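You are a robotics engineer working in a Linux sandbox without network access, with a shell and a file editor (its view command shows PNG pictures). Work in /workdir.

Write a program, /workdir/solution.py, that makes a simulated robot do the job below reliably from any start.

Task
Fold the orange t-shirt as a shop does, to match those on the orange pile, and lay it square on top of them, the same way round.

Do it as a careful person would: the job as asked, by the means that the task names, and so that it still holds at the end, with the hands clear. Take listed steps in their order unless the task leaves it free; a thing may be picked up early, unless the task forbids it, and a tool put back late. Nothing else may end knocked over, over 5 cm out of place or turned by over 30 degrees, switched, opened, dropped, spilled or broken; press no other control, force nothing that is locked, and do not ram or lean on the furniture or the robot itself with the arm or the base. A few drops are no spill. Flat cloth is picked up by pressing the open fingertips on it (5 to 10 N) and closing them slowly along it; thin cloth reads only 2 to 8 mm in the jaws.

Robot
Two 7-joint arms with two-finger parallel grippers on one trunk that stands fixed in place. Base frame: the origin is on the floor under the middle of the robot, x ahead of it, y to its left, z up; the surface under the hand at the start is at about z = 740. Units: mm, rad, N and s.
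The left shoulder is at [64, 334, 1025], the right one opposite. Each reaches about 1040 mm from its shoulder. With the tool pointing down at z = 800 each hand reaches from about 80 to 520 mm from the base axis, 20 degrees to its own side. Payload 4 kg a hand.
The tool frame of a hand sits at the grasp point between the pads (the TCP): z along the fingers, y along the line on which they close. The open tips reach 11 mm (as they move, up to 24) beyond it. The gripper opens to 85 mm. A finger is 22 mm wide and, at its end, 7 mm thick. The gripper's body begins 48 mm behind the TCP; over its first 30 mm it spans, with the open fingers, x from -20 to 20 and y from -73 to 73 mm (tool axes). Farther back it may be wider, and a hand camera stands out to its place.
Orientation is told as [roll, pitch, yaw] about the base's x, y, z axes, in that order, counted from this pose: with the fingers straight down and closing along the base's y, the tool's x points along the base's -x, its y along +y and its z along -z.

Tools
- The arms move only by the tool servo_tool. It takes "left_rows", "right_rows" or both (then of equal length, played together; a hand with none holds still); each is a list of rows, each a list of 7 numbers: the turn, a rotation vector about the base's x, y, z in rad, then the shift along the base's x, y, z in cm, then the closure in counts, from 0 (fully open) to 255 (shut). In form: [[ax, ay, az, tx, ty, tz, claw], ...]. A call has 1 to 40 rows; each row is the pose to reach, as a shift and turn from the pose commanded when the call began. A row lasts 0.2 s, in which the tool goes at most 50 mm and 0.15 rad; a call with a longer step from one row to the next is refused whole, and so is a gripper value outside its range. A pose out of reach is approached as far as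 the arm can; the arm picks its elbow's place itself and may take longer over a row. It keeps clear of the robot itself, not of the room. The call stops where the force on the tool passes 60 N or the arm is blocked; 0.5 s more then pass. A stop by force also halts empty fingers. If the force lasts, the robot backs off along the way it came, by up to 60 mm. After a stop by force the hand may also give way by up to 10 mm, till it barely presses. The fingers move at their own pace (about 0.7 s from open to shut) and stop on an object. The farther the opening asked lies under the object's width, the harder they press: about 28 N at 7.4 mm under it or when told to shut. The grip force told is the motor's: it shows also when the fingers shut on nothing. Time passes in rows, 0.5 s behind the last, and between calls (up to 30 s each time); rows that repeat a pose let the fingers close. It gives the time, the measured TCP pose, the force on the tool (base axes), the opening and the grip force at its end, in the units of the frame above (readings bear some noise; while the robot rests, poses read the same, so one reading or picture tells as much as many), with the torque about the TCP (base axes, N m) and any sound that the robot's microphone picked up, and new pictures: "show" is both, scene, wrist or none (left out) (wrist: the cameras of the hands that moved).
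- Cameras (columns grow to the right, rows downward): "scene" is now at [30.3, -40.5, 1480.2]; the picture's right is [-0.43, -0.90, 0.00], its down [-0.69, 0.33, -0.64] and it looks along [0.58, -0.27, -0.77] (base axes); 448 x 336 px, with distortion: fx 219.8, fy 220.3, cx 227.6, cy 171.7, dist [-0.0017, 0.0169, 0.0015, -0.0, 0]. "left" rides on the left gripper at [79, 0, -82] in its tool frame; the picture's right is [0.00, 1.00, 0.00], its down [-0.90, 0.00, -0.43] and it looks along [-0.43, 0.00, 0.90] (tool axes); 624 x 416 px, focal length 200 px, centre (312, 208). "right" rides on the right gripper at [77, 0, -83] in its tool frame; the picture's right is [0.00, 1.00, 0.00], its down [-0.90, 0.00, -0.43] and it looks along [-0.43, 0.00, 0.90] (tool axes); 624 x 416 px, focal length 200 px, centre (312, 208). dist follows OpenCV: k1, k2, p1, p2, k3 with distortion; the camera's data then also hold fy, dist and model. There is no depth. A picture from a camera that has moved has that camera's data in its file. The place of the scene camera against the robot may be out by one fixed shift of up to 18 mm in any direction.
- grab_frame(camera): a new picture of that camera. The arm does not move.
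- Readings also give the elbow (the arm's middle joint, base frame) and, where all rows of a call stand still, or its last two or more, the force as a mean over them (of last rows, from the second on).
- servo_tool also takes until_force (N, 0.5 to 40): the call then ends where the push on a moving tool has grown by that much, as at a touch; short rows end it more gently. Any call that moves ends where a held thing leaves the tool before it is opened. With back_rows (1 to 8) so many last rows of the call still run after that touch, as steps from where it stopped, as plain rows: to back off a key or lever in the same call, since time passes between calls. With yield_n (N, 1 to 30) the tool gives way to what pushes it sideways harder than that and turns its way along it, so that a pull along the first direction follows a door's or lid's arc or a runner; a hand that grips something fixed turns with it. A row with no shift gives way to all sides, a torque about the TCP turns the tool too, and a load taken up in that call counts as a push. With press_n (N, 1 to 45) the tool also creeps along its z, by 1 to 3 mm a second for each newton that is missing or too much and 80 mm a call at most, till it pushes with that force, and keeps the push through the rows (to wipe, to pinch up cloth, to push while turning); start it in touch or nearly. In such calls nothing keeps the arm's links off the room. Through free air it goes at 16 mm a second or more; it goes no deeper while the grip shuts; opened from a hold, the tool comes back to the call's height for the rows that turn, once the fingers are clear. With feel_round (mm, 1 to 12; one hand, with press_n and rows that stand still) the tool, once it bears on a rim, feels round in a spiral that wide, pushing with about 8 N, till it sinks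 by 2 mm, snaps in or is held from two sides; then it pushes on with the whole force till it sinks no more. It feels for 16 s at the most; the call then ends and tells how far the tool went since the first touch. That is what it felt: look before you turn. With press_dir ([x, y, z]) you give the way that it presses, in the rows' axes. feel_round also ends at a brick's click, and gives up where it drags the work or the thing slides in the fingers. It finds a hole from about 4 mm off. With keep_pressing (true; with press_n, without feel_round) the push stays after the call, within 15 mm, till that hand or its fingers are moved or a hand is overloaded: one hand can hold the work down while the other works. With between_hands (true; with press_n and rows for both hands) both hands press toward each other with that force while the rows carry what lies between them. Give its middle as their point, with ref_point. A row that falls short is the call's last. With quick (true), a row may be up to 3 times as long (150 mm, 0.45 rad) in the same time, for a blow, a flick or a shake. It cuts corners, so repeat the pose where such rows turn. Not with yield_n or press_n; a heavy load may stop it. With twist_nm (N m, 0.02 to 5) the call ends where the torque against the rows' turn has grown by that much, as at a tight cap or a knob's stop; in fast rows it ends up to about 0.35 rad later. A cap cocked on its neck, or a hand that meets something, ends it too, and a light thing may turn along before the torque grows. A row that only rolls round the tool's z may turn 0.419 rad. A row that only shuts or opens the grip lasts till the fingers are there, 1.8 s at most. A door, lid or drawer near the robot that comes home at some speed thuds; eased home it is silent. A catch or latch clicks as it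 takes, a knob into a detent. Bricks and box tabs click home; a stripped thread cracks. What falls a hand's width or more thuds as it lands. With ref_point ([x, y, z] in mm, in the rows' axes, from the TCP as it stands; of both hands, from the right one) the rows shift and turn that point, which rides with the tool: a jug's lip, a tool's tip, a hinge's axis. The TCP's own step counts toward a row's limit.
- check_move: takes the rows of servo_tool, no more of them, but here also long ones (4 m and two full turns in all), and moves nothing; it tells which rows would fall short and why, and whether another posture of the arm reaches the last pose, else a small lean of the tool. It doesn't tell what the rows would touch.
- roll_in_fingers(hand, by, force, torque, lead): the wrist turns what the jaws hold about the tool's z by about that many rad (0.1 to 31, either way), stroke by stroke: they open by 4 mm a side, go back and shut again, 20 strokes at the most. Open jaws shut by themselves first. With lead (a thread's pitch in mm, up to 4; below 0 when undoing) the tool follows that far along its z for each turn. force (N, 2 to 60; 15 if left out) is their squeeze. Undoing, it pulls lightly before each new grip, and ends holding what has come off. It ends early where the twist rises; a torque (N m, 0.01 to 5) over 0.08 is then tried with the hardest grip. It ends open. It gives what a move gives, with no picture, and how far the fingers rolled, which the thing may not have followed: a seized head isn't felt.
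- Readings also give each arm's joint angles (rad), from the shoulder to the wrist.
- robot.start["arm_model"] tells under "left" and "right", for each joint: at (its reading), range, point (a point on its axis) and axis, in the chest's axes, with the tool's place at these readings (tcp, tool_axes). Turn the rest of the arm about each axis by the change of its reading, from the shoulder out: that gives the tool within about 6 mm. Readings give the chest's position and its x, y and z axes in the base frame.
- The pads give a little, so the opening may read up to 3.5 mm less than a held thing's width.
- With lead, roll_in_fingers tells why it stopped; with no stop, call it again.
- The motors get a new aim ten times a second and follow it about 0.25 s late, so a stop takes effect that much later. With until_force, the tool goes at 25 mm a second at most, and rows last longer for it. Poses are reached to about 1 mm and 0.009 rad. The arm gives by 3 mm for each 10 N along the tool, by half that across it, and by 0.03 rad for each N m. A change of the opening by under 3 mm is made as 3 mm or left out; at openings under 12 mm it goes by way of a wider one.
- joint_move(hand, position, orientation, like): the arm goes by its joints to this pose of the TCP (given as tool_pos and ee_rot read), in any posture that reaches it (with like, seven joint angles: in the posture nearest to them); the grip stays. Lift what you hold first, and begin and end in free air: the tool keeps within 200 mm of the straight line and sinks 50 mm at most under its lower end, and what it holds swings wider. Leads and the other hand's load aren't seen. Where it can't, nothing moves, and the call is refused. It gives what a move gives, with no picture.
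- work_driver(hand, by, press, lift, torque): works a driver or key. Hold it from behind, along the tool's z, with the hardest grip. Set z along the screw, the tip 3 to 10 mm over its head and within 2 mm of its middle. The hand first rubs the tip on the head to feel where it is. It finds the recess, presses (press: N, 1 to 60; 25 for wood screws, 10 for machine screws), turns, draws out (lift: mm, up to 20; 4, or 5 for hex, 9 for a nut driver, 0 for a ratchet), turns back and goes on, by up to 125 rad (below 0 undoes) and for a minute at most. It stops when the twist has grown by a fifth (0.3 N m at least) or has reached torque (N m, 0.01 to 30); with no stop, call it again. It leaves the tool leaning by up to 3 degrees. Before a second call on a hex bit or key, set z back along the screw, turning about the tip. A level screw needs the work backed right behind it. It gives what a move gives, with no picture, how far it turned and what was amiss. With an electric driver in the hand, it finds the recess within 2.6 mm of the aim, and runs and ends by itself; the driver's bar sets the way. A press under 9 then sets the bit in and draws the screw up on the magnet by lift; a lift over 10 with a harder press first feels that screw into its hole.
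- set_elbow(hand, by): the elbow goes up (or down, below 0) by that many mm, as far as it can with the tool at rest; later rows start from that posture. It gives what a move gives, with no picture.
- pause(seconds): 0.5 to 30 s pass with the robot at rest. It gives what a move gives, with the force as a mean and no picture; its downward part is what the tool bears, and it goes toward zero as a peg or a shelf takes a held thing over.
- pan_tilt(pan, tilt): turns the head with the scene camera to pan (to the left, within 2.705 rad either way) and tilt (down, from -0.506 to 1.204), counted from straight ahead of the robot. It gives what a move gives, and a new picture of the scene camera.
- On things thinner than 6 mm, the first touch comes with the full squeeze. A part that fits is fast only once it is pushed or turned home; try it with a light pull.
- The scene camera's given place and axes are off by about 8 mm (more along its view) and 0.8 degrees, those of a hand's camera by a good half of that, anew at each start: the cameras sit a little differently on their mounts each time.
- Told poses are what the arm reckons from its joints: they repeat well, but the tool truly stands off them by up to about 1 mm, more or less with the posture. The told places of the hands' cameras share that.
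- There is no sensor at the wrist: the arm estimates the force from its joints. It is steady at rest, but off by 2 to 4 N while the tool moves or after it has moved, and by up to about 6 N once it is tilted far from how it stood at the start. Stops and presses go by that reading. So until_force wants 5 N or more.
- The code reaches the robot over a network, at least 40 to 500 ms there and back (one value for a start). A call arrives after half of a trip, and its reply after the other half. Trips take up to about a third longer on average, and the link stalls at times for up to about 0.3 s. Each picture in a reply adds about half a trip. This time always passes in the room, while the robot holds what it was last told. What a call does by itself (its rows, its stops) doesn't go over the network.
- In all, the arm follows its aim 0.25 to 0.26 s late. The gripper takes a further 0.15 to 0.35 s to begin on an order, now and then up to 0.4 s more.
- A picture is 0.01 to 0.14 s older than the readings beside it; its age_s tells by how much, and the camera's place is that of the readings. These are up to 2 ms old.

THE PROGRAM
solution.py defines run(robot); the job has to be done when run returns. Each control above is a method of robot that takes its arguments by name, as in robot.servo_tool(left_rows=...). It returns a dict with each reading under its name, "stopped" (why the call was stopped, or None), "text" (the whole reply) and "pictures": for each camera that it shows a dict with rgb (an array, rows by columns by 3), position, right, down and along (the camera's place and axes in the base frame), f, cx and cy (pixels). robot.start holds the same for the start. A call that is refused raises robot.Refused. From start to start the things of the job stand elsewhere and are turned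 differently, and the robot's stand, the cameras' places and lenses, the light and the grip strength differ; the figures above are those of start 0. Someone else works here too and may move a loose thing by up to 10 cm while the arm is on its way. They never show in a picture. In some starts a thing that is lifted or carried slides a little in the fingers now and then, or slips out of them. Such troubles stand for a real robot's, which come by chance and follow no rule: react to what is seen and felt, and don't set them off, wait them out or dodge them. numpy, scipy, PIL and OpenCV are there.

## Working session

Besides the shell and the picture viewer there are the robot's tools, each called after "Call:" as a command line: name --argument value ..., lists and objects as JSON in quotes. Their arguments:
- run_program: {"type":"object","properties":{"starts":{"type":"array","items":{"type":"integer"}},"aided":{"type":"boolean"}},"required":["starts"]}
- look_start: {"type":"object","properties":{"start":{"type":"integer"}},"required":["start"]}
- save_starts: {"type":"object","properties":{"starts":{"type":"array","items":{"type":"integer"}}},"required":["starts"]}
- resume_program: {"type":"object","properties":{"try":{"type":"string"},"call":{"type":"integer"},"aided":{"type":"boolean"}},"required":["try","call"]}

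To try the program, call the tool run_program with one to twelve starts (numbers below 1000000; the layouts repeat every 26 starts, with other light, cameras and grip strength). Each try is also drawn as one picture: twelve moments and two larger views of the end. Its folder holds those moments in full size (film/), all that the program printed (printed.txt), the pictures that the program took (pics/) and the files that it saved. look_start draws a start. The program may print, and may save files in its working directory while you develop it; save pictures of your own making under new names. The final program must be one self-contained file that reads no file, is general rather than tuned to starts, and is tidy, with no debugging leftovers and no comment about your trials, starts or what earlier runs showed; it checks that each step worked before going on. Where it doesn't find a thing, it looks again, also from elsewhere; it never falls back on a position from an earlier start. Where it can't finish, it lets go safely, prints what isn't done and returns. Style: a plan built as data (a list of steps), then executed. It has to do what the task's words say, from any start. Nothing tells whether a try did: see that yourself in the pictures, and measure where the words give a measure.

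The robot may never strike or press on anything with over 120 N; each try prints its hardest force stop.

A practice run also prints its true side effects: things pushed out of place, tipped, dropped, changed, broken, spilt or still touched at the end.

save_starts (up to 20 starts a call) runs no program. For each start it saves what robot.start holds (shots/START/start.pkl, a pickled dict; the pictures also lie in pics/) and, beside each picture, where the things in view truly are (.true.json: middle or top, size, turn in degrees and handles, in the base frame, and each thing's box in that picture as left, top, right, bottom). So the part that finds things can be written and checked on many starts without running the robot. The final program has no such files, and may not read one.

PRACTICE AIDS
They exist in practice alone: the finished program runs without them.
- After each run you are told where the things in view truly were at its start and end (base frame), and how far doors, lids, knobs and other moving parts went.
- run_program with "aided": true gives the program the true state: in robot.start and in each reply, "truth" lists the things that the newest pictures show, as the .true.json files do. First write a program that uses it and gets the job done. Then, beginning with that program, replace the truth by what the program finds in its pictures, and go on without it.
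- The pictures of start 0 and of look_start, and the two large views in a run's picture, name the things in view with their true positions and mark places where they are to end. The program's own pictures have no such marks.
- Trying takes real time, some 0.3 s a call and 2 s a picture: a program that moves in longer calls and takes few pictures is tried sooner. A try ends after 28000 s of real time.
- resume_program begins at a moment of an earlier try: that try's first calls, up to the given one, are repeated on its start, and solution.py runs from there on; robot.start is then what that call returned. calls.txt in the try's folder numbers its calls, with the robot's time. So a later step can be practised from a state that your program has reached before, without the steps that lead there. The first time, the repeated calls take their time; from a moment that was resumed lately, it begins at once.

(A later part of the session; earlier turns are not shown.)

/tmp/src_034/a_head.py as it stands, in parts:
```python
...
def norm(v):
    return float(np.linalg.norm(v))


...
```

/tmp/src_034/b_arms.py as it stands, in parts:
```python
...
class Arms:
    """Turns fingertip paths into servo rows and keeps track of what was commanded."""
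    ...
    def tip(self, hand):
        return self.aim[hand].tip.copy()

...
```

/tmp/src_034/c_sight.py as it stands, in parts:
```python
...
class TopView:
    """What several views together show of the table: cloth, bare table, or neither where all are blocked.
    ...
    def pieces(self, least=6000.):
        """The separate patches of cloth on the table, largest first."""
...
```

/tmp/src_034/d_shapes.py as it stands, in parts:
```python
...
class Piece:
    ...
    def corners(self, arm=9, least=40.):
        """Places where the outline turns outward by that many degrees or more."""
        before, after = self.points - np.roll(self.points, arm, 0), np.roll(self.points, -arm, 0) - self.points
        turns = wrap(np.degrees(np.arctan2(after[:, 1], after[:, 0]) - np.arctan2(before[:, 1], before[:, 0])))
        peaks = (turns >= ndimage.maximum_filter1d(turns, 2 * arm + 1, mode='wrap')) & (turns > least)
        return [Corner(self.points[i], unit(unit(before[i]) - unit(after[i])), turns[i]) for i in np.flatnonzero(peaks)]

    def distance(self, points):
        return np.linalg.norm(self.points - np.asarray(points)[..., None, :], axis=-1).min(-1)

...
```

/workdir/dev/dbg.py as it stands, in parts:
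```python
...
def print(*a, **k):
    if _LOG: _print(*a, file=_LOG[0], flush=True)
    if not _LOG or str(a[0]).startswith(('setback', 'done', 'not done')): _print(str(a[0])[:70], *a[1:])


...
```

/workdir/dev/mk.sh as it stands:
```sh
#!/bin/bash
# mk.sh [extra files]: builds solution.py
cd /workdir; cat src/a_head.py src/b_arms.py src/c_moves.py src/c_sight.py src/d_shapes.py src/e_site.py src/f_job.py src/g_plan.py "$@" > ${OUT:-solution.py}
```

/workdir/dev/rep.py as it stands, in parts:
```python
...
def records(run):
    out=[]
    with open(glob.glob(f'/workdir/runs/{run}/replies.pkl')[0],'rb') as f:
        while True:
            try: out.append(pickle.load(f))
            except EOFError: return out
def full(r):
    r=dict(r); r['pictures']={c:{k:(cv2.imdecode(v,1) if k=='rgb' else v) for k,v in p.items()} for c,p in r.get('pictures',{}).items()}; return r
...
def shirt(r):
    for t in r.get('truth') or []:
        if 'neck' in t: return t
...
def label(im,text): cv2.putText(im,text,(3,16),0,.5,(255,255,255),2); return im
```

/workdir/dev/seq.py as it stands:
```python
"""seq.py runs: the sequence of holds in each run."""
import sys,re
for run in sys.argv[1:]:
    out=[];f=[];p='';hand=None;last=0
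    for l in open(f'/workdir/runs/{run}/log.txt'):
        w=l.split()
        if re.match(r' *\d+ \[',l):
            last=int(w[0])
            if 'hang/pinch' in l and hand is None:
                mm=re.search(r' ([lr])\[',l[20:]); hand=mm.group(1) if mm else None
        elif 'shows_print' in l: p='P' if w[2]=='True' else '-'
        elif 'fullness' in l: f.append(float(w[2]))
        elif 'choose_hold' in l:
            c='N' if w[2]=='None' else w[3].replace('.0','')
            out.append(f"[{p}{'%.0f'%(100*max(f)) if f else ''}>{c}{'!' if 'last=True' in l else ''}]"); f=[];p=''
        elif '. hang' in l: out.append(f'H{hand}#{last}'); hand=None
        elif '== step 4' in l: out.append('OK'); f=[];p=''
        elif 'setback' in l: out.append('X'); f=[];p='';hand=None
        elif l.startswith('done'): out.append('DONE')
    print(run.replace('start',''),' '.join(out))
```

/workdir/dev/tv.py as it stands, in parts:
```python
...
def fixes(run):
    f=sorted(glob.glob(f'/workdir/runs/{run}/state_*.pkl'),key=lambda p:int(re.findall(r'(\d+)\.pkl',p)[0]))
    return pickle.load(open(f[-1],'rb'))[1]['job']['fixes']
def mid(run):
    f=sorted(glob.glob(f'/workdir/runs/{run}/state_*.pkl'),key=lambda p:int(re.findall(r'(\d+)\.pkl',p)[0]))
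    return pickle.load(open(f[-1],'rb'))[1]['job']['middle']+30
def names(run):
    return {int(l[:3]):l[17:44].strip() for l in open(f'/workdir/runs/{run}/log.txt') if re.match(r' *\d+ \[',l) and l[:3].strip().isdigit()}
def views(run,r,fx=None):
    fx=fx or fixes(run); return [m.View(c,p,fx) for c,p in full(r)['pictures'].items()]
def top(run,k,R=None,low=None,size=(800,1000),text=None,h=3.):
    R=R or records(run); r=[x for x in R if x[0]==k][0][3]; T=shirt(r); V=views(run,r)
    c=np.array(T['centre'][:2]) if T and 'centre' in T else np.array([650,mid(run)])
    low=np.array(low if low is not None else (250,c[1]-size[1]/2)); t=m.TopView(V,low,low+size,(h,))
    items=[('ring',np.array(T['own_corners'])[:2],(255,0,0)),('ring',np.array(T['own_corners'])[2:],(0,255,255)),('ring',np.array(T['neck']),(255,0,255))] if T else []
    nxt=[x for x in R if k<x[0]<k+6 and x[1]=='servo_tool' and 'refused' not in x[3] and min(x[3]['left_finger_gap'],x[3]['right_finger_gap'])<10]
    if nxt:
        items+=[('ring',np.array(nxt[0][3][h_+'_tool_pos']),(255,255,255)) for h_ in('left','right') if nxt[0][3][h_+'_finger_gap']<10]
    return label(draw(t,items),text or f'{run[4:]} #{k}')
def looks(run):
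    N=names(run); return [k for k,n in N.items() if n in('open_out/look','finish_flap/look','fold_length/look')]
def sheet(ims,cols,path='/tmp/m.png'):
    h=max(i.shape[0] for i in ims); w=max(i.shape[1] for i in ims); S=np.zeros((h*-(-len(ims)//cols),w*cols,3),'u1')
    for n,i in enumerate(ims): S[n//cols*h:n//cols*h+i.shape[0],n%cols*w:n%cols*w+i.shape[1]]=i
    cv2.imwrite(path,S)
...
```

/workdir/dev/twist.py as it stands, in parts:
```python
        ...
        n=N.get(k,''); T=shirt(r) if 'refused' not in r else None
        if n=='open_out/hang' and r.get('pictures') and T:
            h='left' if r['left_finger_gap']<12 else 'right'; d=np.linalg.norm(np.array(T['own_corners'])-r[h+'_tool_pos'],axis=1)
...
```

Call:
run_program --starts '[114,118,129,108,110,29,115,121,123,124,119,105]' --aided true

```text
start 114: the program ran to its end; ended at 500 s after 126 calls; force stops 0; side effects: cs pile was pushed out of place; picture: runs/034_start114/film.png
truly, at the start (base frame, mm): orange t-shirt middle [553.0, -179.0, 781.0], its own corners (two of the hem, then the upper outer ends) [[413.0, -154.0, 742.0], [551.0, -161.0, 741.0], [478.0, -267.0, 743.0], [474.0, -110.0, 741.0]], the middle of its top edge [693.0, -169.0, 749.0], 13% lying open; folded orange t-shirt middle [466.0, -662.0, 769.0], turned -89.0 degrees; folded orange t-shirt middle [472.0, -658.0, 749.0], turned -91.0 degrees
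truly, at the end (base frame, mm): orange t-shirt middle [522.0, -273.0, 793.0], its own corners (two of the hem, then the upper outer ends) [[491.0, -163.0, 787.0], [568.0, -158.0, 784.0], [572.0, -177.0, 798.0], [524.0, -286.0, 784.0]], the middle of its top edge [530.0, -81.0, 781.0], 29% lying open; folded orange t-shirt middle [520.0, -258.0, 769.0], turned -3.0 degrees; folded orange t-shirt middle [526.0, -252.0, 749.0], turned -4.0 degrees
setback: the shirt does not lie flat
setback: the shirt is no longer in the hands

start 118: the program ran to its end; ended at 431 s after 120 calls; force stops 0; side effects: cs tee is still touched; picture: runs/034_start118/film.png
truly, at the start (base frame, mm): orange t-shirt middle [479.0, -248.0, 781.0], its own corners (two of the hem, then the upper outer ends) [[337.0, -263.0, 742.0], [472.0, -231.0, 741.0], [431.0, -353.0, 743.0], [384.0, -204.0, 741.0]], the middle of its top edge [611.0, -199.0, 749.0], 13% lying open; folded orange t-shirt middle [416.0, -762.0, 769.0], turned -89.0 degrees; folded orange t-shirt middle [422.0, -758.0, 749.0], turned -91.0 degrees
truly, at the end (base frame, mm): orange t-shirt middle [838.0, 134.0, 747.0], its own corners (two of the hem, then the upper outer ends) [[585.0, 428.0, 752.0], [509.0, -40.0, 750.0], [948.0, -226.0, 776.0], [931.0, 426.0, 741.0]], the middle of its top edge [807.0, 93.0, 746.0], 67% lying open
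setback: the shirt would not lie flat

start 129: the program ran to its end; ended at 342 s after 100 calls; force stops 0; side effects: none; picture: runs/034_start129/film.png
truly, at the start (base frame, mm): orange t-shirt middle [653.0, -337.0, 781.0], its own corners (two of the hem, then the upper outer ends) [[546.0, -242.0, 742.0], [661.0, -320.0, 741.0], [543.0, -372.0, 743.0], [621.0, -236.0, 741.0]], the middle of its top edge [778.0, -401.0, 749.0], 13% lying open; folded orange t-shirt middle [566.0, -763.0, 769.0], turned -89.0 degrees; folded orange t-shirt middle [572.0, -758.0, 749.0], turned -91.0 degrees
truly, at the end (base frame, mm): orange t-shirt middle [543.0, -752.0, 791.0], its own corners (two of the hem, then the upper outer ends) [[640.0, -738.0, 796.0], [649.0, -792.0, 785.0], [631.0, -862.0, 810.0], [564.0, -697.0, 806.0]], the middle of its top edge [736.0, -755.0, 781.0], 30% lying open; folded orange t-shirt middle [570.0, -762.0, 769.0], turned -91.0 degrees; folded orange t-shirt middle [573.0, -765.0, 749.0], turned -91.0 degrees
done

start 108: the program ran to its end; ended at 513 s after 158 calls; force stops 0; side effects: cs pile was pushed out of place; cs tee is still touched; picture: runs/034_start108/film.png
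truly, at the start (base frame, mm): orange t-shirt middle [420.0, 573.0, 781.0], its own corners (two of the hem, then the upper outer ends) [[278.0, 563.0, 742.0], [414.0, 590.0, 741.0], [369.0, 470.0, 743.0], [327.0, 620.0, 741.0]], the middle of its top edge [554.0, 617.0, 749.0], 13% lying open; folded orange t-shirt middle [417.0, 88.0, 769.0], turned -89.0 degrees; folded orange t-shirt middle [422.0, 92.0, 749.0], turned -91.0 degrees
truly, at the end (base frame, mm): orange t-shirt middle [527.0, 376.0, 1224.0], its own corners (two of the hem, then the upper outer ends) [[578.0, 606.0, 1140.0], [567.0, 674.0, 1257.0], [453.0, 277.0, 1110.0], [551.0, 178.0, 1331.0]], the middle of its top edge [564.0, 179.0, 1204.0], 21% lying open
setback: the left hand has no cloth in it

start 110: the program ran to its end; ended at 470 s after 134 calls; force stops 0; side effects: cs pile was pushed out of place; cs tee is still touched; picture: runs/034_start110/film.png
truly, at the start (base frame, mm): orange t-shirt middle [645.0, 393.0, 781.0], its own corners (two of the hem, then the upper outer ends) [[517.0, 455.0, 742.0], [648.0, 411.0, 741.0], [550.0, 328.0, 743.0], [587.0, 481.0, 741.0]], the middle of its top edge [783.0, 365.0, 749.0], 13% lying open; folded orange t-shirt middle [566.0, -63.0, 769.0], turned -89.0 degrees; folded orange t-shirt middle [572.0, -58.0, 749.0], turned -91.0 degrees
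truly, at the end (base frame, mm): orange t-shirt middle [778.0, 228.0, 746.0], its own corners (two of the hem, then the upper outer ends) [[944.0, 571.0, 776.0], [595.0, 590.0, 742.0], [448.0, 67.0, 742.0], [873.0, 22.0, 749.0]], the middle of its top edge [796.0, -77.0, 742.0], 83% lying open
setback: the shirt would not lie flat
setback: the collar and the hem are not both in sight

start 29: the program ran to its end; ended at 446 s after 121 calls; force stops 0; side effects: cs tee is still touched; picture: runs/034_start29/film.png
truly, at the start (base frame, mm): orange t-shirt middle [611.0, -128.0, 781.0], its own corners (two of the hem, then the upper outer ends) [[469.0, -143.0, 742.0], [604.0, -111.0, 741.0], [564.0, -233.0, 743.0], [516.0, -84.0, 741.0]], the middle of its top edge [743.0, -79.0, 749.0], 13% lying open; folded orange t-shirt middle [616.0, -613.0, 769.0], turned -89.0 degrees; folded orange t-shirt middle [622.0, -608.0, 749.0], turned -91.0 degrees
truly, at the end (base frame, mm): orange t-shirt middle [842.0, 112.0, 747.0], its own corners (two of the hem, then the upper outer ends) [[992.0, 378.0, 757.0], [672.0, 425.0, 764.0], [574.0, -36.0, 767.0], [931.0, -81.0, 750.0]], the middle of its top edge [856.0, -183.0, 742.0], 76% lying open
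setback: the collar and the hem are not both in sight
setback: the collar and the hem are not both in sight

start 115: the program ran to its end; ended at 476 s after 143 calls; force stops 0; side effects: cs pile was pushed out of place; cs tee is still touched; picture: runs/034_start115/film.png
truly, at the start (base frame, mm): orange t-shirt middle [521.0, 429.0, 781.0], its own corners (two of the hem, then the upper outer ends) [[395.0, 496.0, 742.0], [525.0, 447.0, 741.0], [423.0, 368.0, 743.0], [467.0, 519.0, 741.0]], the middle of its top edge [658.0, 396.0, 749.0], 13% lying open; folded orange t-shirt middle [466.0, -62.0, 769.0], turned -89.0 degrees; folded orange t-shirt middle [472.0, -58.0, 749.0], turned -91.0 degrees
truly, at the end (base frame, mm): orange t-shirt middle [484.0, 98.0, 777.0], its own corners (two of the hem, then the upper outer ends) [[438.0, 160.0, 753.0], [543.0, 367.0, 758.0], [400.0, 361.0, 746.0], [468.0, -231.0, 939.0]], the middle of its top edge [501.0, 78.0, 789.0], 29% lying open; folded orange t-shirt middle [466.0, -268.0, 769.0], turned -89.0 degrees; folded orange t-shirt middle [471.0, -266.0, 749.0], turned -92.0 degrees
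setback: the collar and the hem are not both in sight
setback: the collar and the hem are not both in sight
setback: the collar and the hem are not both in sight
setback: the collar and the hem are not both in sight
setback: the collar and the hem are not both in sight

start 121: the program ran to its end; ended at 507 s after 141 calls; force stops 0; side effects: cs pile was pushed out of place; cs tee is still touched; picture: runs/034_start121/film.png
truly, at the start (base frame, mm): orange t-shirt middle [487.0, 498.0, 781.0], its own corners (two of the hem, then the upper outer ends) [[350.0, 536.0, 742.0], [486.0, 516.0, 741.0], [404.0, 418.0, 743.0], [415.0, 574.0, 741.0]], the middle of its top edge [627.0, 494.0, 749.0], 13% lying open; folded orange t-shirt middle [516.0, -13.0, 769.0], turned -89.0 degrees; folded orange t-shirt middle [522.0, -8.0, 749.0], turned -91.0 degrees
truly, at the end (base frame, mm): orange t-shirt middle [740.0, 386.0, 746.0], its own corners (two of the hem, then the upper outer ends) [[594.0, 460.0, 750.0], [909.0, 759.0, 764.0], [441.0, 527.0, 750.0], [900.0, 9.0, 744.0]], the middle of its top edge [569.0, 192.0, 742.0], 67% lying open
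setback: the right hand fell short of its place

start 123: the program ran to its end; ended at 450 s after 132 calls; force stops 0; side effects: cs tee is still touched; picture: runs/034_start123/film.png
truly, at the start (base frame, mm): orange t-shirt middle [553.0, 111.0, 781.0], its own corners (two of the hem, then the upper outer ends) [[424.0, 173.0, 742.0], [556.0, 129.0, 741.0], [457.0, 47.0, 743.0], [495.0, 199.0, 741.0]], the middle of its top edge [691.0, 83.0, 749.0], 13% lying open; folded orange t-shirt middle [466.0, -362.0, 769.0], turned -89.0 degrees; folded orange t-shirt middle [472.0, -358.0, 749.0], turned -91.0 degrees
truly, at the end (base frame, mm): orange t-shirt middle [769.0, 149.0, 758.0], its own corners (two of the hem, then the upper outer ends) [[600.0, 495.0, 747.0], [929.0, 477.0, 818.0], [867.0, -66.0, 766.0], [460.0, 13.0, 742.0]], the middle of its top edge [792.0, -131.0, 743.0], 79% lying open
setback: the right hand has no cloth in it
setback: the near corner of the hem is not in sight
setback: the shirt does not lie flat
setback: the shirt does not lie flat
setback: the shirt is no longer in the hands

start 124: the program ran to its end; ended at 426 s after 118 calls; force stops 0; side effects: cs tee is still touched; picture: runs/034_start124/film.png
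truly, at the start (base frame, mm): orange t-shirt middle [421.0, -482.0, 781.0], its own corners (two of the hem, then the upper outer ends) [[293.0, -419.0, 742.0], [424.0, -464.0, 741.0], [325.0, -546.0, 743.0], [364.0, -394.0, 741.0]], the middle of its top edge [559.0, -511.0, 749.0], 13% lying open
truly, at the end (base frame, mm): orange t-shirt middle [489.0, 193.0, 1185.0], its own corners (two of the hem, then the upper outer ends) [[528.0, 269.0, 815.0], [416.0, 263.0, 1042.0], [473.0, 195.0, 1608.0], [454.0, 145.0, 921.0]], the middle of its top edge [381.0, 223.0, 1272.0], 8% lying open
setback: the right hand got no cloth
setback: the right hand got no cloth

start 119: the program ran to its end; ended at 439 s after 114 calls; force stops 0; side effects: cs tee is still touched; picture: runs/034_start119/film.png
truly, at the start (base frame, mm): orange t-shirt middle [600.0, -373.0, 781.0], its own corners (two of the hem, then the upper outer ends) [[476.0, -302.0, 742.0], [604.0, -355.0, 741.0], [500.0, -430.0, 743.0], [548.0, -282.0, 741.0]], the middle of its top edge [735.0, -411.0, 749.0], 13% lying open; folded orange t-shirt middle [516.0, -813.0, 769.0], turned -89.0 degrees; folded orange t-shirt middle [522.0, -808.0, 749.0], turned -91.0 degrees
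truly, at the end (base frame, mm): orange t-shirt middle [520.0, -16.0, 1219.0], its own corners (two of the hem, then the upper outer ends) [[502.0, 322.0, 1466.0], [543.0, 342.0, 1034.0], [514.0, -169.0, 868.0], [495.0, -232.0, 1397.0]], the middle of its top edge [440.0, -269.0, 1227.0], 12% lying open
setback: the folded shirt is not the size of those on the pile
setback: the sides are not folded in straight

start 105: the program ran to its end; ended at 446 s after 121 calls; force stops 0; side effects: none; picture: runs/034_start105/film.png
truly, at the start (base frame, mm): orange t-shirt middle [539.0, -140.0, 781.0], its own corners (two of the hem, then the upper outer ends) [[408.0, -84.0, 742.0], [541.0, -122.0, 741.0], [446.0, -208.0, 743.0], [478.0, -55.0, 741.0]], the middle of its top edge [678.0, -162.0, 749.0], 13% lying open; folded orange t-shirt middle [466.0, -662.0, 769.0], turned -89.0 degrees; folded orange t-shirt middle [472.0, -658.0, 749.0], turned -91.0 degrees
truly, at the end (base frame, mm): orange t-shirt middle [749.0, 76.0, 747.0], its own corners (two of the hem, then the upper outer ends) [[566.0, 434.0, 742.0], [826.0, 425.0, 747.0], [860.0, -126.0, 745.0], [588.0, -78.0, 765.0]], the middle of its top edge [782.0, -215.0, 742.0], 71% lying open
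setback: the shirt would not lie flat
```

```bash
cd /workdir; python dev/seq.py $(ls runs | grep -E '^034') | cut -c1-300; OMP_NUM_THREADS=1 python dev/twist.py $(ls runs | grep -E '^034') 2>&1 | cut -c1-200
```

```text
034_105 [>N] Hl#15 [-88>-90] [P100>-90!] Hr#31 [-91>-90] [P83>N] Hr#48 [-85>-90] [-78>-90] [P75>N] Hr#71 [-78>-90] [-74>-90] [P>N] Hr#95 [-88>-90] X [P96>-90!] OK
034_108 [>N] Hl#27 [P46>-90] [-68>-90] [>90] [-91>None] [>N] X [>N] Hl#92 [-27>None] [>None] [-65>90] [-56>90] [P70>90] [-70>90] Hl#157
034_110 [>N] Hl#24 [-75>-90] [P96>-90!] Hr#42 [-74>-90] [-80>-90] [P>N] Hr#65 [-75>-90] [-75>-90] [P77>N] Hr#88 [-77>-90] [-61>-90] [P51>N] Hr#110 X [-88>-90] [P99>-90!] X [-96>-90]
034_114 [>N] Hl#13 [-88>-90] [P100>-90!] Hr#29 [-88>-90] [P99>-90!] X X [-99>-90] [P77>N] Hr#63 [>N] Hr#73 [->-90] [P96>-90!] OK
034_115 [>N] Hl#23 [-77>-90] [-99>-90] [P100>-90!] Hr#49 [-87>-90] [P100>-90!] X [-100>-90] [P96>-90!] X [-93>-90] [P94>-90!] X [-96>-90] Hr#100 [P81>-90] [-78>-90] [P100>-90!] X [-100>-90] [P99>-90!] X [-97>-90] Hr#143
034_118 [>N] Hl#13 [-89>-90] [P99>-90!] Hr#29 [-87>-90] [-63>None] [P>N] Hr#56 [-90>-90] [-64>-90] [P>N] Hr#81 [-89>-90] [-65>-90] [P>N] Hr#108 X [->90]
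034_119 [>N] Hl#13 [-84>-90] [P99>-90!] Hr#29 [-88>-90] [P99>-90!] OK X X [>N] Hl#79 [>N] Hl#89 [->90] [-87>N] Hr#106 [-91>-90]
034_121 [>N] Hl#25 [-39>-90] X [-39>-90] [-93>-90] [-99>-90] [P88>-90!] Hr#66 [-72>-90] [-64>None] [P>N] Hr#98 [>N] Hl#113 [P75>90] [-100>N] Hl#134 [P86>-90]
034_123 [>N] Hl#12 [-86>-90] [P97>-90!] Hr#30 [->None] X [>N] Hl#47 [-80>90] [->N] Hr#64 [-87>-90] [P99>-90!] OK X X [-61>-90] [P80>N] Hr#101 [-88>-90] [P100>-90!] X X [-99>-90] [P99>-90!]
034_124 [>N] X [>N] X [>N] Hl#29 [>N] Hl#39 [-82>-90] [-98>-90] [P81>N] Hr#62 [-90>-90] [-66>None] [P>N] Hr#86 [->-90] [P>N] Hr#104 [-97>-90] [P86>N]
034_129 [>N] Hl#12 [->-90] [P100>-90!] Hr#29 [-87>-90] [P93>-90!] OK DONE
034_29 [>N] Hl#12 [-84>-90] [P78>N] Hr#29 [-87>-90] [P100>-90!] Hr#45 [-80>-90] [-99>-90] [P93>-90!] X [-93>-90] [P100>-90!] X [-97>-90] Hr#86 [-78>-90] [P49>N] Hl#102 [->-90] [-78>-90] [P72>N]
034_105 Hl(h29) 102 13 Hr(s31) 74 66 Hr(s33) 16 29 79 Hr(s31) 23 51 83 Hr(s29) 116 12 X OK
034_108 Hl(h156) 152 175 185 0 40 X Hl(s289) 116 123 142 145 146 159 Hl(h162)
034_110 Hl(h31) 88 20 Hr(s33) 2 25 65 Hr(s32) 7 48 63 Hr(s31) 14 53 87 Hr(s47) 126 X 10 X
034_114 Hl(h41) 107 15 Hr(s33) 96 12 X 48 Hr(s84) 75 Hr(s93) 58 50 OK
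034_115 Hl(h29) 12 13 19 Hr(s38) 90 9 X 37 X 52 X Hr(s33) 83 11 1 X 24 X Hr(s24)
034_118 Hl(h35) 110 4 Hr(s29) 0 85 189 Hr(s20) 11 77 245 Hr(s15) 10 61 101 Hr(s21) 29 X
034_119 Hl(h27) 124 8 Hr(s32) 90 21 OK X X Hl(s263) 144 Hl(s152) 101 24 Hr(s40) 131
034_121 Hl(h37) 11 X 26 7 13 Hr(s33) 33 48 52 Hr(s81) 17 Hl(s101) 63 3 Hl(h20) 126
034_123 Hl(h32) 97 3 Hr(s36) 161 X Hl(s30) 128 21 Hr(s42) 133 48 OK X X 73 Hr(s33) 66 35 X 50
034_124 X X Hl(s162) 4 Hl(s179) 4 69 48 Hr(s33) 3 98 100 Hr(s41) 148 76 Hr(s27) 144 8
034_129 Hl(h48) 95 9 Hr(s30) 118 12 OK
034_29 Hl(h26) 79 49 Hr(s37) 115 4 Hr(s31) 2 10 2 X 32 X Hr(s36) 21 56 Hl(h45) 12 70 35
```

```bash
cd /workdir; python dev/tv.py 034_start118:17,23,33,39,46,60,66,72 034_start110:46,52,58,69,75,81 034_start105:35,41,52,58,64 034_start129:33
```

```text
(no output)
```

View /tmp/m.png

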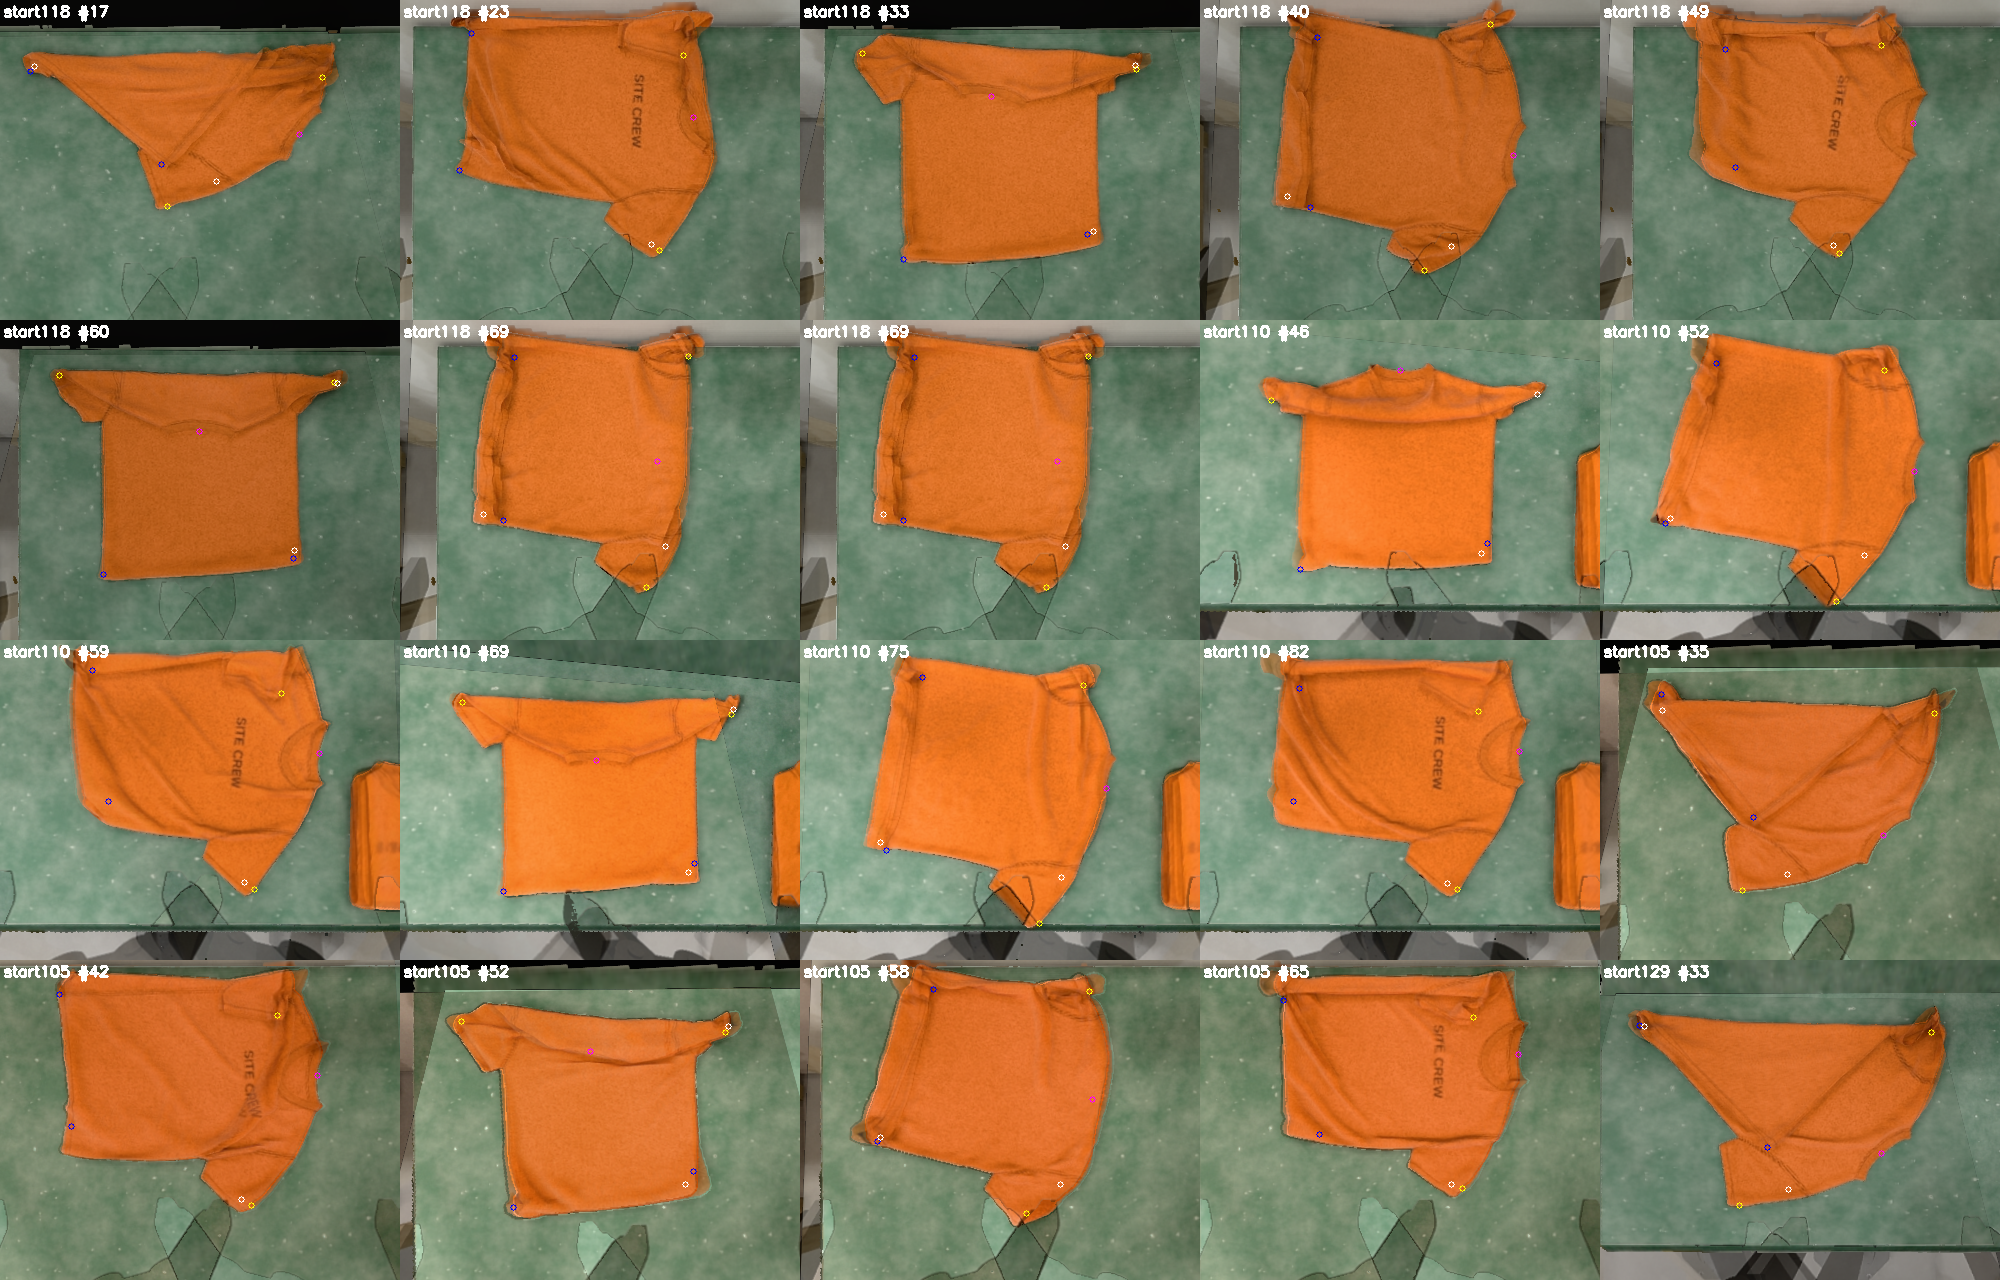

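```bash
cd /workdir; for r in 114 119 123 129 105 115 29 110; do echo "-- $r"; grep -E -B1 -A4 "^ *[0-9]+ .*lay_away  .*pic" runs/034_start$r/log.txt | grep -E -B1 -A3 "^      \. fit" | grep -vE "^--|^      T|choose" | cut -c1-110 | awk '{printf "%s | ", $0} /step 3|setback/ {print ""}' | sed 's/  */ /g' | cut -c1-260; done; grep -E "finish_flap/look" runs/034_start{114,119,123,129,105}/log.txt | cut -c1-50
```

```text
-- 114
 . fit (Fr(786,444,-89.1) 0.723) | . fit (Fr(729,441,-84.1) 0.903) | . spine (Fr(786,444,-89.1) 649 0.903) | 54 [2293|218.3] lay_away/lift l[502, 407, 1485] F3 g3.6 r[501, -147, 1483] F5 g2.8 | . fit (Fr(820,450,-87.5) 0.533) | . fit (Fr(815,441,-89.2) 0.936) 
-- 119
 . fit (Fr(784,348,-88.0) 0.531) | . fit (Fr(766,336,-88.0) 0.909) | . spine (Fr(782,348,-89.5) 660 0.909) | 80 [3576|305.8] lay_away/lift l[506, 227, 1377] F3 g2.9 r[504, -155, 1378] F2 g2.1 | 
-- 123
 . fit (Fr(828,503,-91.5) 0.486) | . fit (Fr(815,501,-90.1) 0.929) | . spine (Fr(833,503,-91.7) 651 0.929) | 92 [3539|310.9] lay_away/lift l[500, 471, 1483] F2 g4.1 r[500, -82, 1482] F5 g2.3 | . fit (Fr(807,513,-90.2) 0.514) | . fit (Fr(761,506,-87.2) 0.913) |
-- 129
 . fit (Fr(819,392,-94.4) 0.512) | . fit (Fr(780,393,-91.2) 0.923) | . spine (Fr(818,392,-94.6) 650 0.923) | 
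-- 105
 . fit (Fr(791,445,-91.0) 0.535) | . fit (Fr(762,430,-88.2) 0.892) | . spine (Fr(790,445,-90.7) 663 0.892) | 
-- 115
 . fit (Fr(804,622,-93.0) 0.656) | setback: the collar and the hem are not both in sight | 
 68 [2364|218.2] _run_code/let_go l[935, 561, 866] F2 g39.6 r[929, 8, 856] F2 g40.3 | . fit (Fr(793,602,-87.5) 0.474) | setback: the collar and the hem are not both in sight | 
 80 [2814|259.6] _run_code/let_go l[935, 560, 866] F2 g40.0 r[929, 9, 857] F2 g39.6 | . fit (Fr(823,620,-90.8) 0.492) | setback: the collar and the hem are not both in sight | 
 92 [3233|302.8] _run_code/let_go l[936, 560, 865] F4 g40.3 r[929, 9, 856] F2 g40.3 | . fit (Fr(771,594,-87.6) 0.682) | setback: the collar and the hem are not both in sight | 
124 [4479|406.8] _run_code/let_go l[936, 562, 865] F2 g40.0 r[929, 12, 856] F1 g40.3 | . fit (Fr(811,623,-92.1) 0.467) | setback: the collar and the hem are not both in sight | 
136 [5031|449.7] _run_code/let_go l[935, 562, 866] F3 g39.6 r[929, 12, 856] F2 g39.6 | 
-- 29
 . fit (Fr(818,441,-90.1) 0.612) | setback: the collar and the hem are not both in sight | 
 66 [2984|250.2] _run_code/let_go l[983, 402, 864] F3 g40.0 r[981, -145, 863] F0 g40.0 | . fit (Fr(885,456,-92.0) 0.565) | setback: the collar and the hem are not both in sight | 
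 79 [3439|295.7] _run_code/let_go l[983, 403, 865] F2 g40.3 r[982, -148, 863] F2 g40.0 | 
-- 110
 . fit (Fr(804,610,-91.4) 0.681) | setback: the collar and the hem are not both in sight | 
128 [5096|449.4] _run_code/let_go l[936, 559, 867] F1 g40.0 r[929, 9, 860] F4 g40.3 | 
runs/034_start114/log.txt: 47 [2173|200.0] finish_
runs/034_start114/log.txt: 91 [3992|371.2] finish_
runs/034_start114/log.txt:101 [4438|405.9] finish_
runs/034_start119/log.txt: 50 [2444|205.5] finish_
runs/034_start119/log.txt: 61 [2811|241.8] finish_
runs/034_start123/log.txt: 82 [3319|283.6] finish_
runs/034_start123/log.txt:119 [4897|409.9] finish_
runs/034_start129/log.txt: 47 [2171|186.9] finish_
runs/034_start129/log.txt: 59 [2546|221.4] finish_
runs/034_start105/log.txt:116 [5153|426.0] finish_
```

```bash
cd /workdir; python - <<'EOF'
import sys; sys.path.insert(0,'/workdir/dev')
from tv import *
ims=[]
for run,ks in (('034_start114',(47,91,101)),('034_start119',(50,55,61,68)),('034_start123',(82,86,119)),('034_start129',(47,59)),('034_start105',(116,))):
    R=records(run)
    for k in ks:
        k=min((x[0] for x in R if 'left' in x[3].get('pictures',{}) and 'right' in x[3]['pictures']),key=lambda q:abs(q-k)); ims.append(top(run,k,R,low=(300,mid(run)-500)))
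for run,k in (('034_start115',67),('034_start29',65)):
    R=records(run); k=min((x[0] for x in R if list(x[3].get('pictures',{}))==['scene']),key=lambda q:abs(q-k)); p=full([x for x in R if x[0]==k][0][3])['pictures']
    ims.append(label(np.ascontiguousarray(p['scene']['rgb'][8:328,24:424,::-1]),f'{run} #{k}'))
sheet(ims,5)
EOF
grep -E "^ *(4[4-9]) |border|spine|fullness|setback" runs/034_start114/log.txt | sed -n 5,22p | cut -c1-120; grep -B14 -m1 setback runs/034_start119/log.txt | grep -v " T " | cut -c1-130
```

```text
      . fullness 0.58 
      . fullness 0.986 
 44 [2048|189.6] open_out/lay_away           l[945, 410, 870] F3 g1.5 r[945, -157, 868] F3 g2.8  pic
      . spine (Fr(786,444,-89.1) 649 0.903) 
 45 [2090|192.5] _run_code/fold_far_side     l[850, 412, 788] F2 g1.5 r[867, -156, 788] F3 g2.8  pic
      . border [168, 160] 
 46 [2127|195.1] fold_far_side/finish_flap   l[780, 412, 780] F1 g1.5 r[815, -156, 780] F4 g2.8  pic
      . border [123, 130] 
 47 [2173|200.0] finish_flap/look            l[631, 381, 1150] F1 g85.3 r[632, -182, 1150] F3 g85.3  pic
      . spine (Fr(787,434,-90.4) 640 0.618) 
      . border [136, 139] 
setback: the shirt does not lie flat
 48 [2175|202.2] _run_code/let_go            l[631, 381, 1150] F1 g85.3 r[632, -182, 1150] F3 g85.3  
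 49 [2179|203.7] let_go/look                 l[535, 380, 1150] F2 g85.3 r[535, -181, 1150] F4 g85.3  pic
setback: the shirt is no longer in the hands
      . fullness 0.986 
      . fullness 0.768 
      . fullness 0.531 
 65 [2949|255.9] fold_length/pinch           l[422, -251, 788] F2 g4.8  
 66 [2993|258.6] _run_code/fold_length       l[418, -273, 880] F2 g4.4 r[640, -281, 883] F1 g4.4  pic
      . border [-14, -7] 
      . border [133, 144] 
      . border [-116, -140] 
      . straight (Fr(532,301,-90.6) [249, 284]) 
 67 [3099|264.5] _run_code/fold_length       l[419, 321, 789] F1 g4.8 r[630, 306, 785] F3 g4.4  
 68 [3166|269.1] fold_length/look            l[398, 394, 1150] F1 g85.1 r[398, -8, 1150] F1 g85.1  pic
      . border [146, 123] 
      . border [-140, -129] 
      . straight (Fr(529,187,89.2) [285, 252]) 
      . border [-163, -171] 
setback: the folded shirt is not the size of those on the pile
```

View /tmp/m.png

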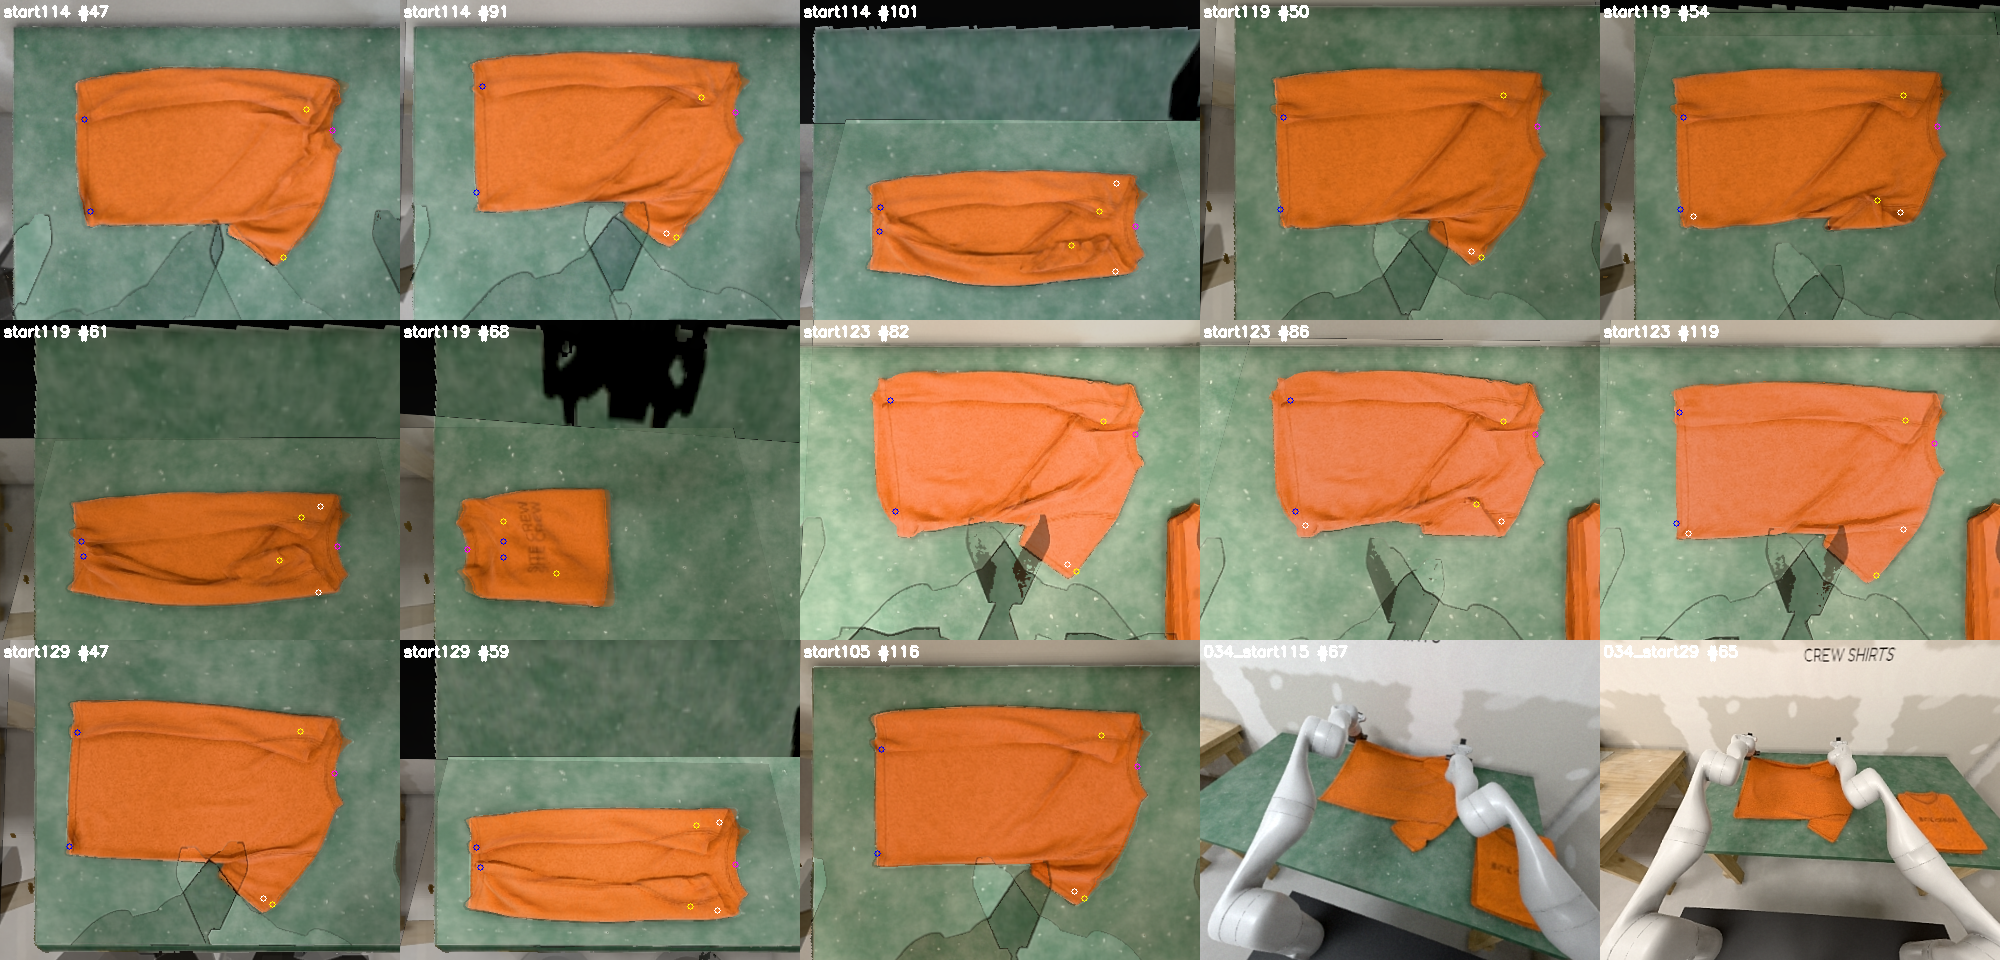

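```bash
cd /workdir; cat > dev/tw2.py <<'EOF'
"""at each lay's end: left tip -> held true hem corner (dx,dy,dz), gap; at look: near true corner relative to outline corner."""
import sys; sys.path.insert(0,'/workdir/dev')
from tv import *
for run in sys.argv[1:]:
    R=records(run); N=names(run); out=[]; fx=fixes(run)
    for k,_,_,r in R:
        n=N.get(k,''); T=shirt(r) if 'refused' not in r else None
        if not T or not r.get('pictures'): continue
        c=np.array(T['own_corners'])
        if n=='open_out/hang': out.append('\n   H'+('l' if r['left_finger_gap']<12 else 'r'))
        if n=='open_out/lay_away':
            a=m.Arms(type('R',(),{'start':r})); tip=a.tip('left'); d=np.linalg.norm(c-tip,axis=1); i=d.argmin()
            out.append('%s%.0f/g%.1f/w%.0f'%('hhss'[i],d[i],r['left_finger_gap'],np.linalg.norm(c[0]-c[1])))
        if n in('open_out/look','finish_flap/look'):
            V=views(run,r,fx); P=m.TopView(V,(200,-700),(1250,1000)).pieces(); c=c[:2]
            P=min(P,key=lambda p:p.distance(c[:,:2]).sum()); cs=P.corners(6,35.); near=c[c[:,0].argmin()]
            q=min(cs,key=lambda q:np.linalg.norm(q.point-near[:2])).point
            out.append('(%.0f,%.0f z%.0f)'%(*(near[:2]-q),near[2]-740)+('F' if 'flap' in n else ''))
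    print(run.replace('start',''),' '.join(out),flush=True)
EOF
OMP_NUM_THREADS=1 python dev/tw2.py 034_start{105,114,115,119,123,129,29} 029_start{10,18,23,26,34,38,39} | cut -c1-220
```

```text
034_105 
   Hl h18/g2.3/w382 (4,-102 z9) h22/g3.2/w384 (12,-5 z6) 
   Hr h19/g4.9/w381 (32,-67 z11) h39/g2.0/w325 (63,-22 z2) 
   Hr s21/g4.0/w459 (16,0 z15) h39/g5.9/w403 (-8,-28 z42) h12/g3.6/w366 (1,-79 z2) 
   Hr s15/g3.6/w473 (23,0 z2) h41/g3.2/w417 (-15,-48 z25) h32/g2.9/w307 (14,-82 z2) 
   Hr h8/g3.2/w436 (-1,-116 z22) h5/g2.0/w404 (12,-3 z2) h10/g2.0/w423 h9/g2.0/w405 (29,-2 z2)F
034_114 
   Hl h20/g1.5/w407 (15,-106 z9) h22/g2.0/w359 (15,-3 z10) 
   Hr h10/g2.8/w378 (35,-90 z13) h19/g2.4/w386 (12,-3 z2) h11/g1.5/w406 (35,-3 z2)F h21/g3.6/w352 (47,-11 z2) 
   Hr h21/g2.8/w320 (61,-44 z5) 
   Hr h16/g3.2/w331 (37,-45 z3) h25/g2.0/w365 (50,4 z2) h18/g3.2/w361 (46,6 z2)F (92,-24 z9)F
034_115 
   Hl h14/g3.6/w420 (10,7 z7) h18/g2.3/w414 (12,5 z2) h10/g3.2/w405 (18,5 z2) 
   Hr h31/g4.9/w393 (19,-88 z6) h14/g2.9/w357 (9,-1 z2) h15/g2.9/w406 h13/g2.0/w401 (37,1 z2) h14/g2.0/w372 h30/g2.3/w356 (52,2 z2) h12/g2.3/w358 
   Hr h39/g3.2/w293 (62,-54 z16) h23/g2.0/w354 (9,-5 z6) h16/g2.0/w439 (1,-0 z9) h10/g2.0/w410 h19/g2.9/w386 (23,-7 z2) h15/g2.9/w387 
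   Hr
034_119 
   Hl h4/g2.5/w422 (6,-124 z16) h6/g2.5/w390 (6,-5 z12) 
   Hr h31/g3.2/w387 (45,-78 z16) h19/g3.6/w380 (18,-10 z2) h30/g1.5/w376 (38,5 z2)F (87,-27 z10)F 
   Hl s213/g2.9/w321 (29,-141 z3) 
   Hl s100/g2.5/w394 (88,-50 z13) s65/g2.1/w363 (24,-4 z6) 
   Hr h8/g4.0/w339 (102,-82 z2)
034_123 
   Hl h15/g2.9/w420 (5,-97 z9) h5/g2.0/w418 (-2,-1 z2) 
   Hr h44/g4.1/w214 (-74,-143 z31) 
   Hl s19/g2.9/w421 (-47,119 z11) s91/g3.2/w245 (11,17 z6) 
   Hr h18/g2.9/w367 (63,-118 z2) h12/g3.5/w319 (38,-30 z2) h36/g2.9/w325 (63,14 z2)F h41/g4.1/w316 (72,8 z2) 
   Hr h26/g4.1/w394 (39,-53 z12) h29/g1.2/w404 (35,-1 z2) h16/g3.5/w380 (37,1 z2)F h17/g2.9/w364 (50,-1 z2) h44/g2.3/w337
034_129 
   Hl h39/g2.3/w353 (93,-16 z16) h28/g2.3/w357 (9,-1 z9) 
   Hr h4/g2.7/w431 (-6,-118 z16) h11/g2.3/w352 (9,-8 z2) h7/g2.3/w402 (21,3 z2)F (103,-28 z21)F
034_29 
   Hl h20/g3.2/w392 (-8,-78 z11) h17/g2.9/w246 (45,-20 z4) 
   Hr h2/g2.5/w445 (1,-115 z14) h13/g1.4/w393 (-3,-2 z10) 
   Hr s19/g3.2/w477 (2,1 z16) h39/g3.2/w411 (5,-9 z44) h13/g2.5/w361 (-1,1 z3) h5/g2.2/w439 h3/g4.7/w381 (32,0 z2) h19/g2.5/w374 
   Hr s18/g2.9/w440 (9,-18 z2) h37/g2.9/w395 (23,-51 z29) 
   Hl h27/g2.9/w316 (12,2 z2) h43/g2.5/w365 (42,-56 z2) h40/g2.9/w310 (35,-1 z24)
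029_10 
   Hl h12/g2.1/w409 (-19,-79 z9) h23/g2.1/w330 (12,-5 z5) h21/g3.2/w381 (12,7 z2)F (84,-50 z17)F
029_18 
   Hl h4/g2.4/w426 (-8,-75 z14) h15/g2.0/w345 (-5,-6 z2) h2/g3.6/w418 (3,-9 z5)F (91,-51 z32)F
029_23 
   Hl h15/g1.9/w417 (-1,-95 z13) h9/g1.9/w397 (24,-2 z5) h19/g2.2/w438 (-1,-2 z2)F (93,-26 z18)F
029_26 
   Hl h15/g2.4/w379 (-21,-78 z10) h31/g2.4/w322 (29,-4 z14) h32/g2.4/w404 (16,-3 z2)F (-80,-26 z9)F h13/g3.5/w335 (-4,-4 z3) h4/g2.4/w417 (24,-4 z2) h8/g2.4/w391 (39,-1 z2)F (82,-5 z10)F
029_34 
   Hl h5/g2.0/w450 (-12,-135 z16) h9/g1.5/w406 (-2,2 z6) h12/g2.4/w402 (21,6 z2)F (115,-24 z9)F
029_38 
   Hl h18/g2.8/w385 (-16,-87 z15) h19/g3.7/w333 (37,-6 z5) h15/g2.1/w401 (2,-2 z13)F (-57,-49 z22)F
029_39 
   Hl h14/g2.4/w383 (-21,-83 z9) h14/g2.4/w334 (25,-5 z5) h20/g1.9/w440 (0,-0 z2)F (113,-22 z20)F
```

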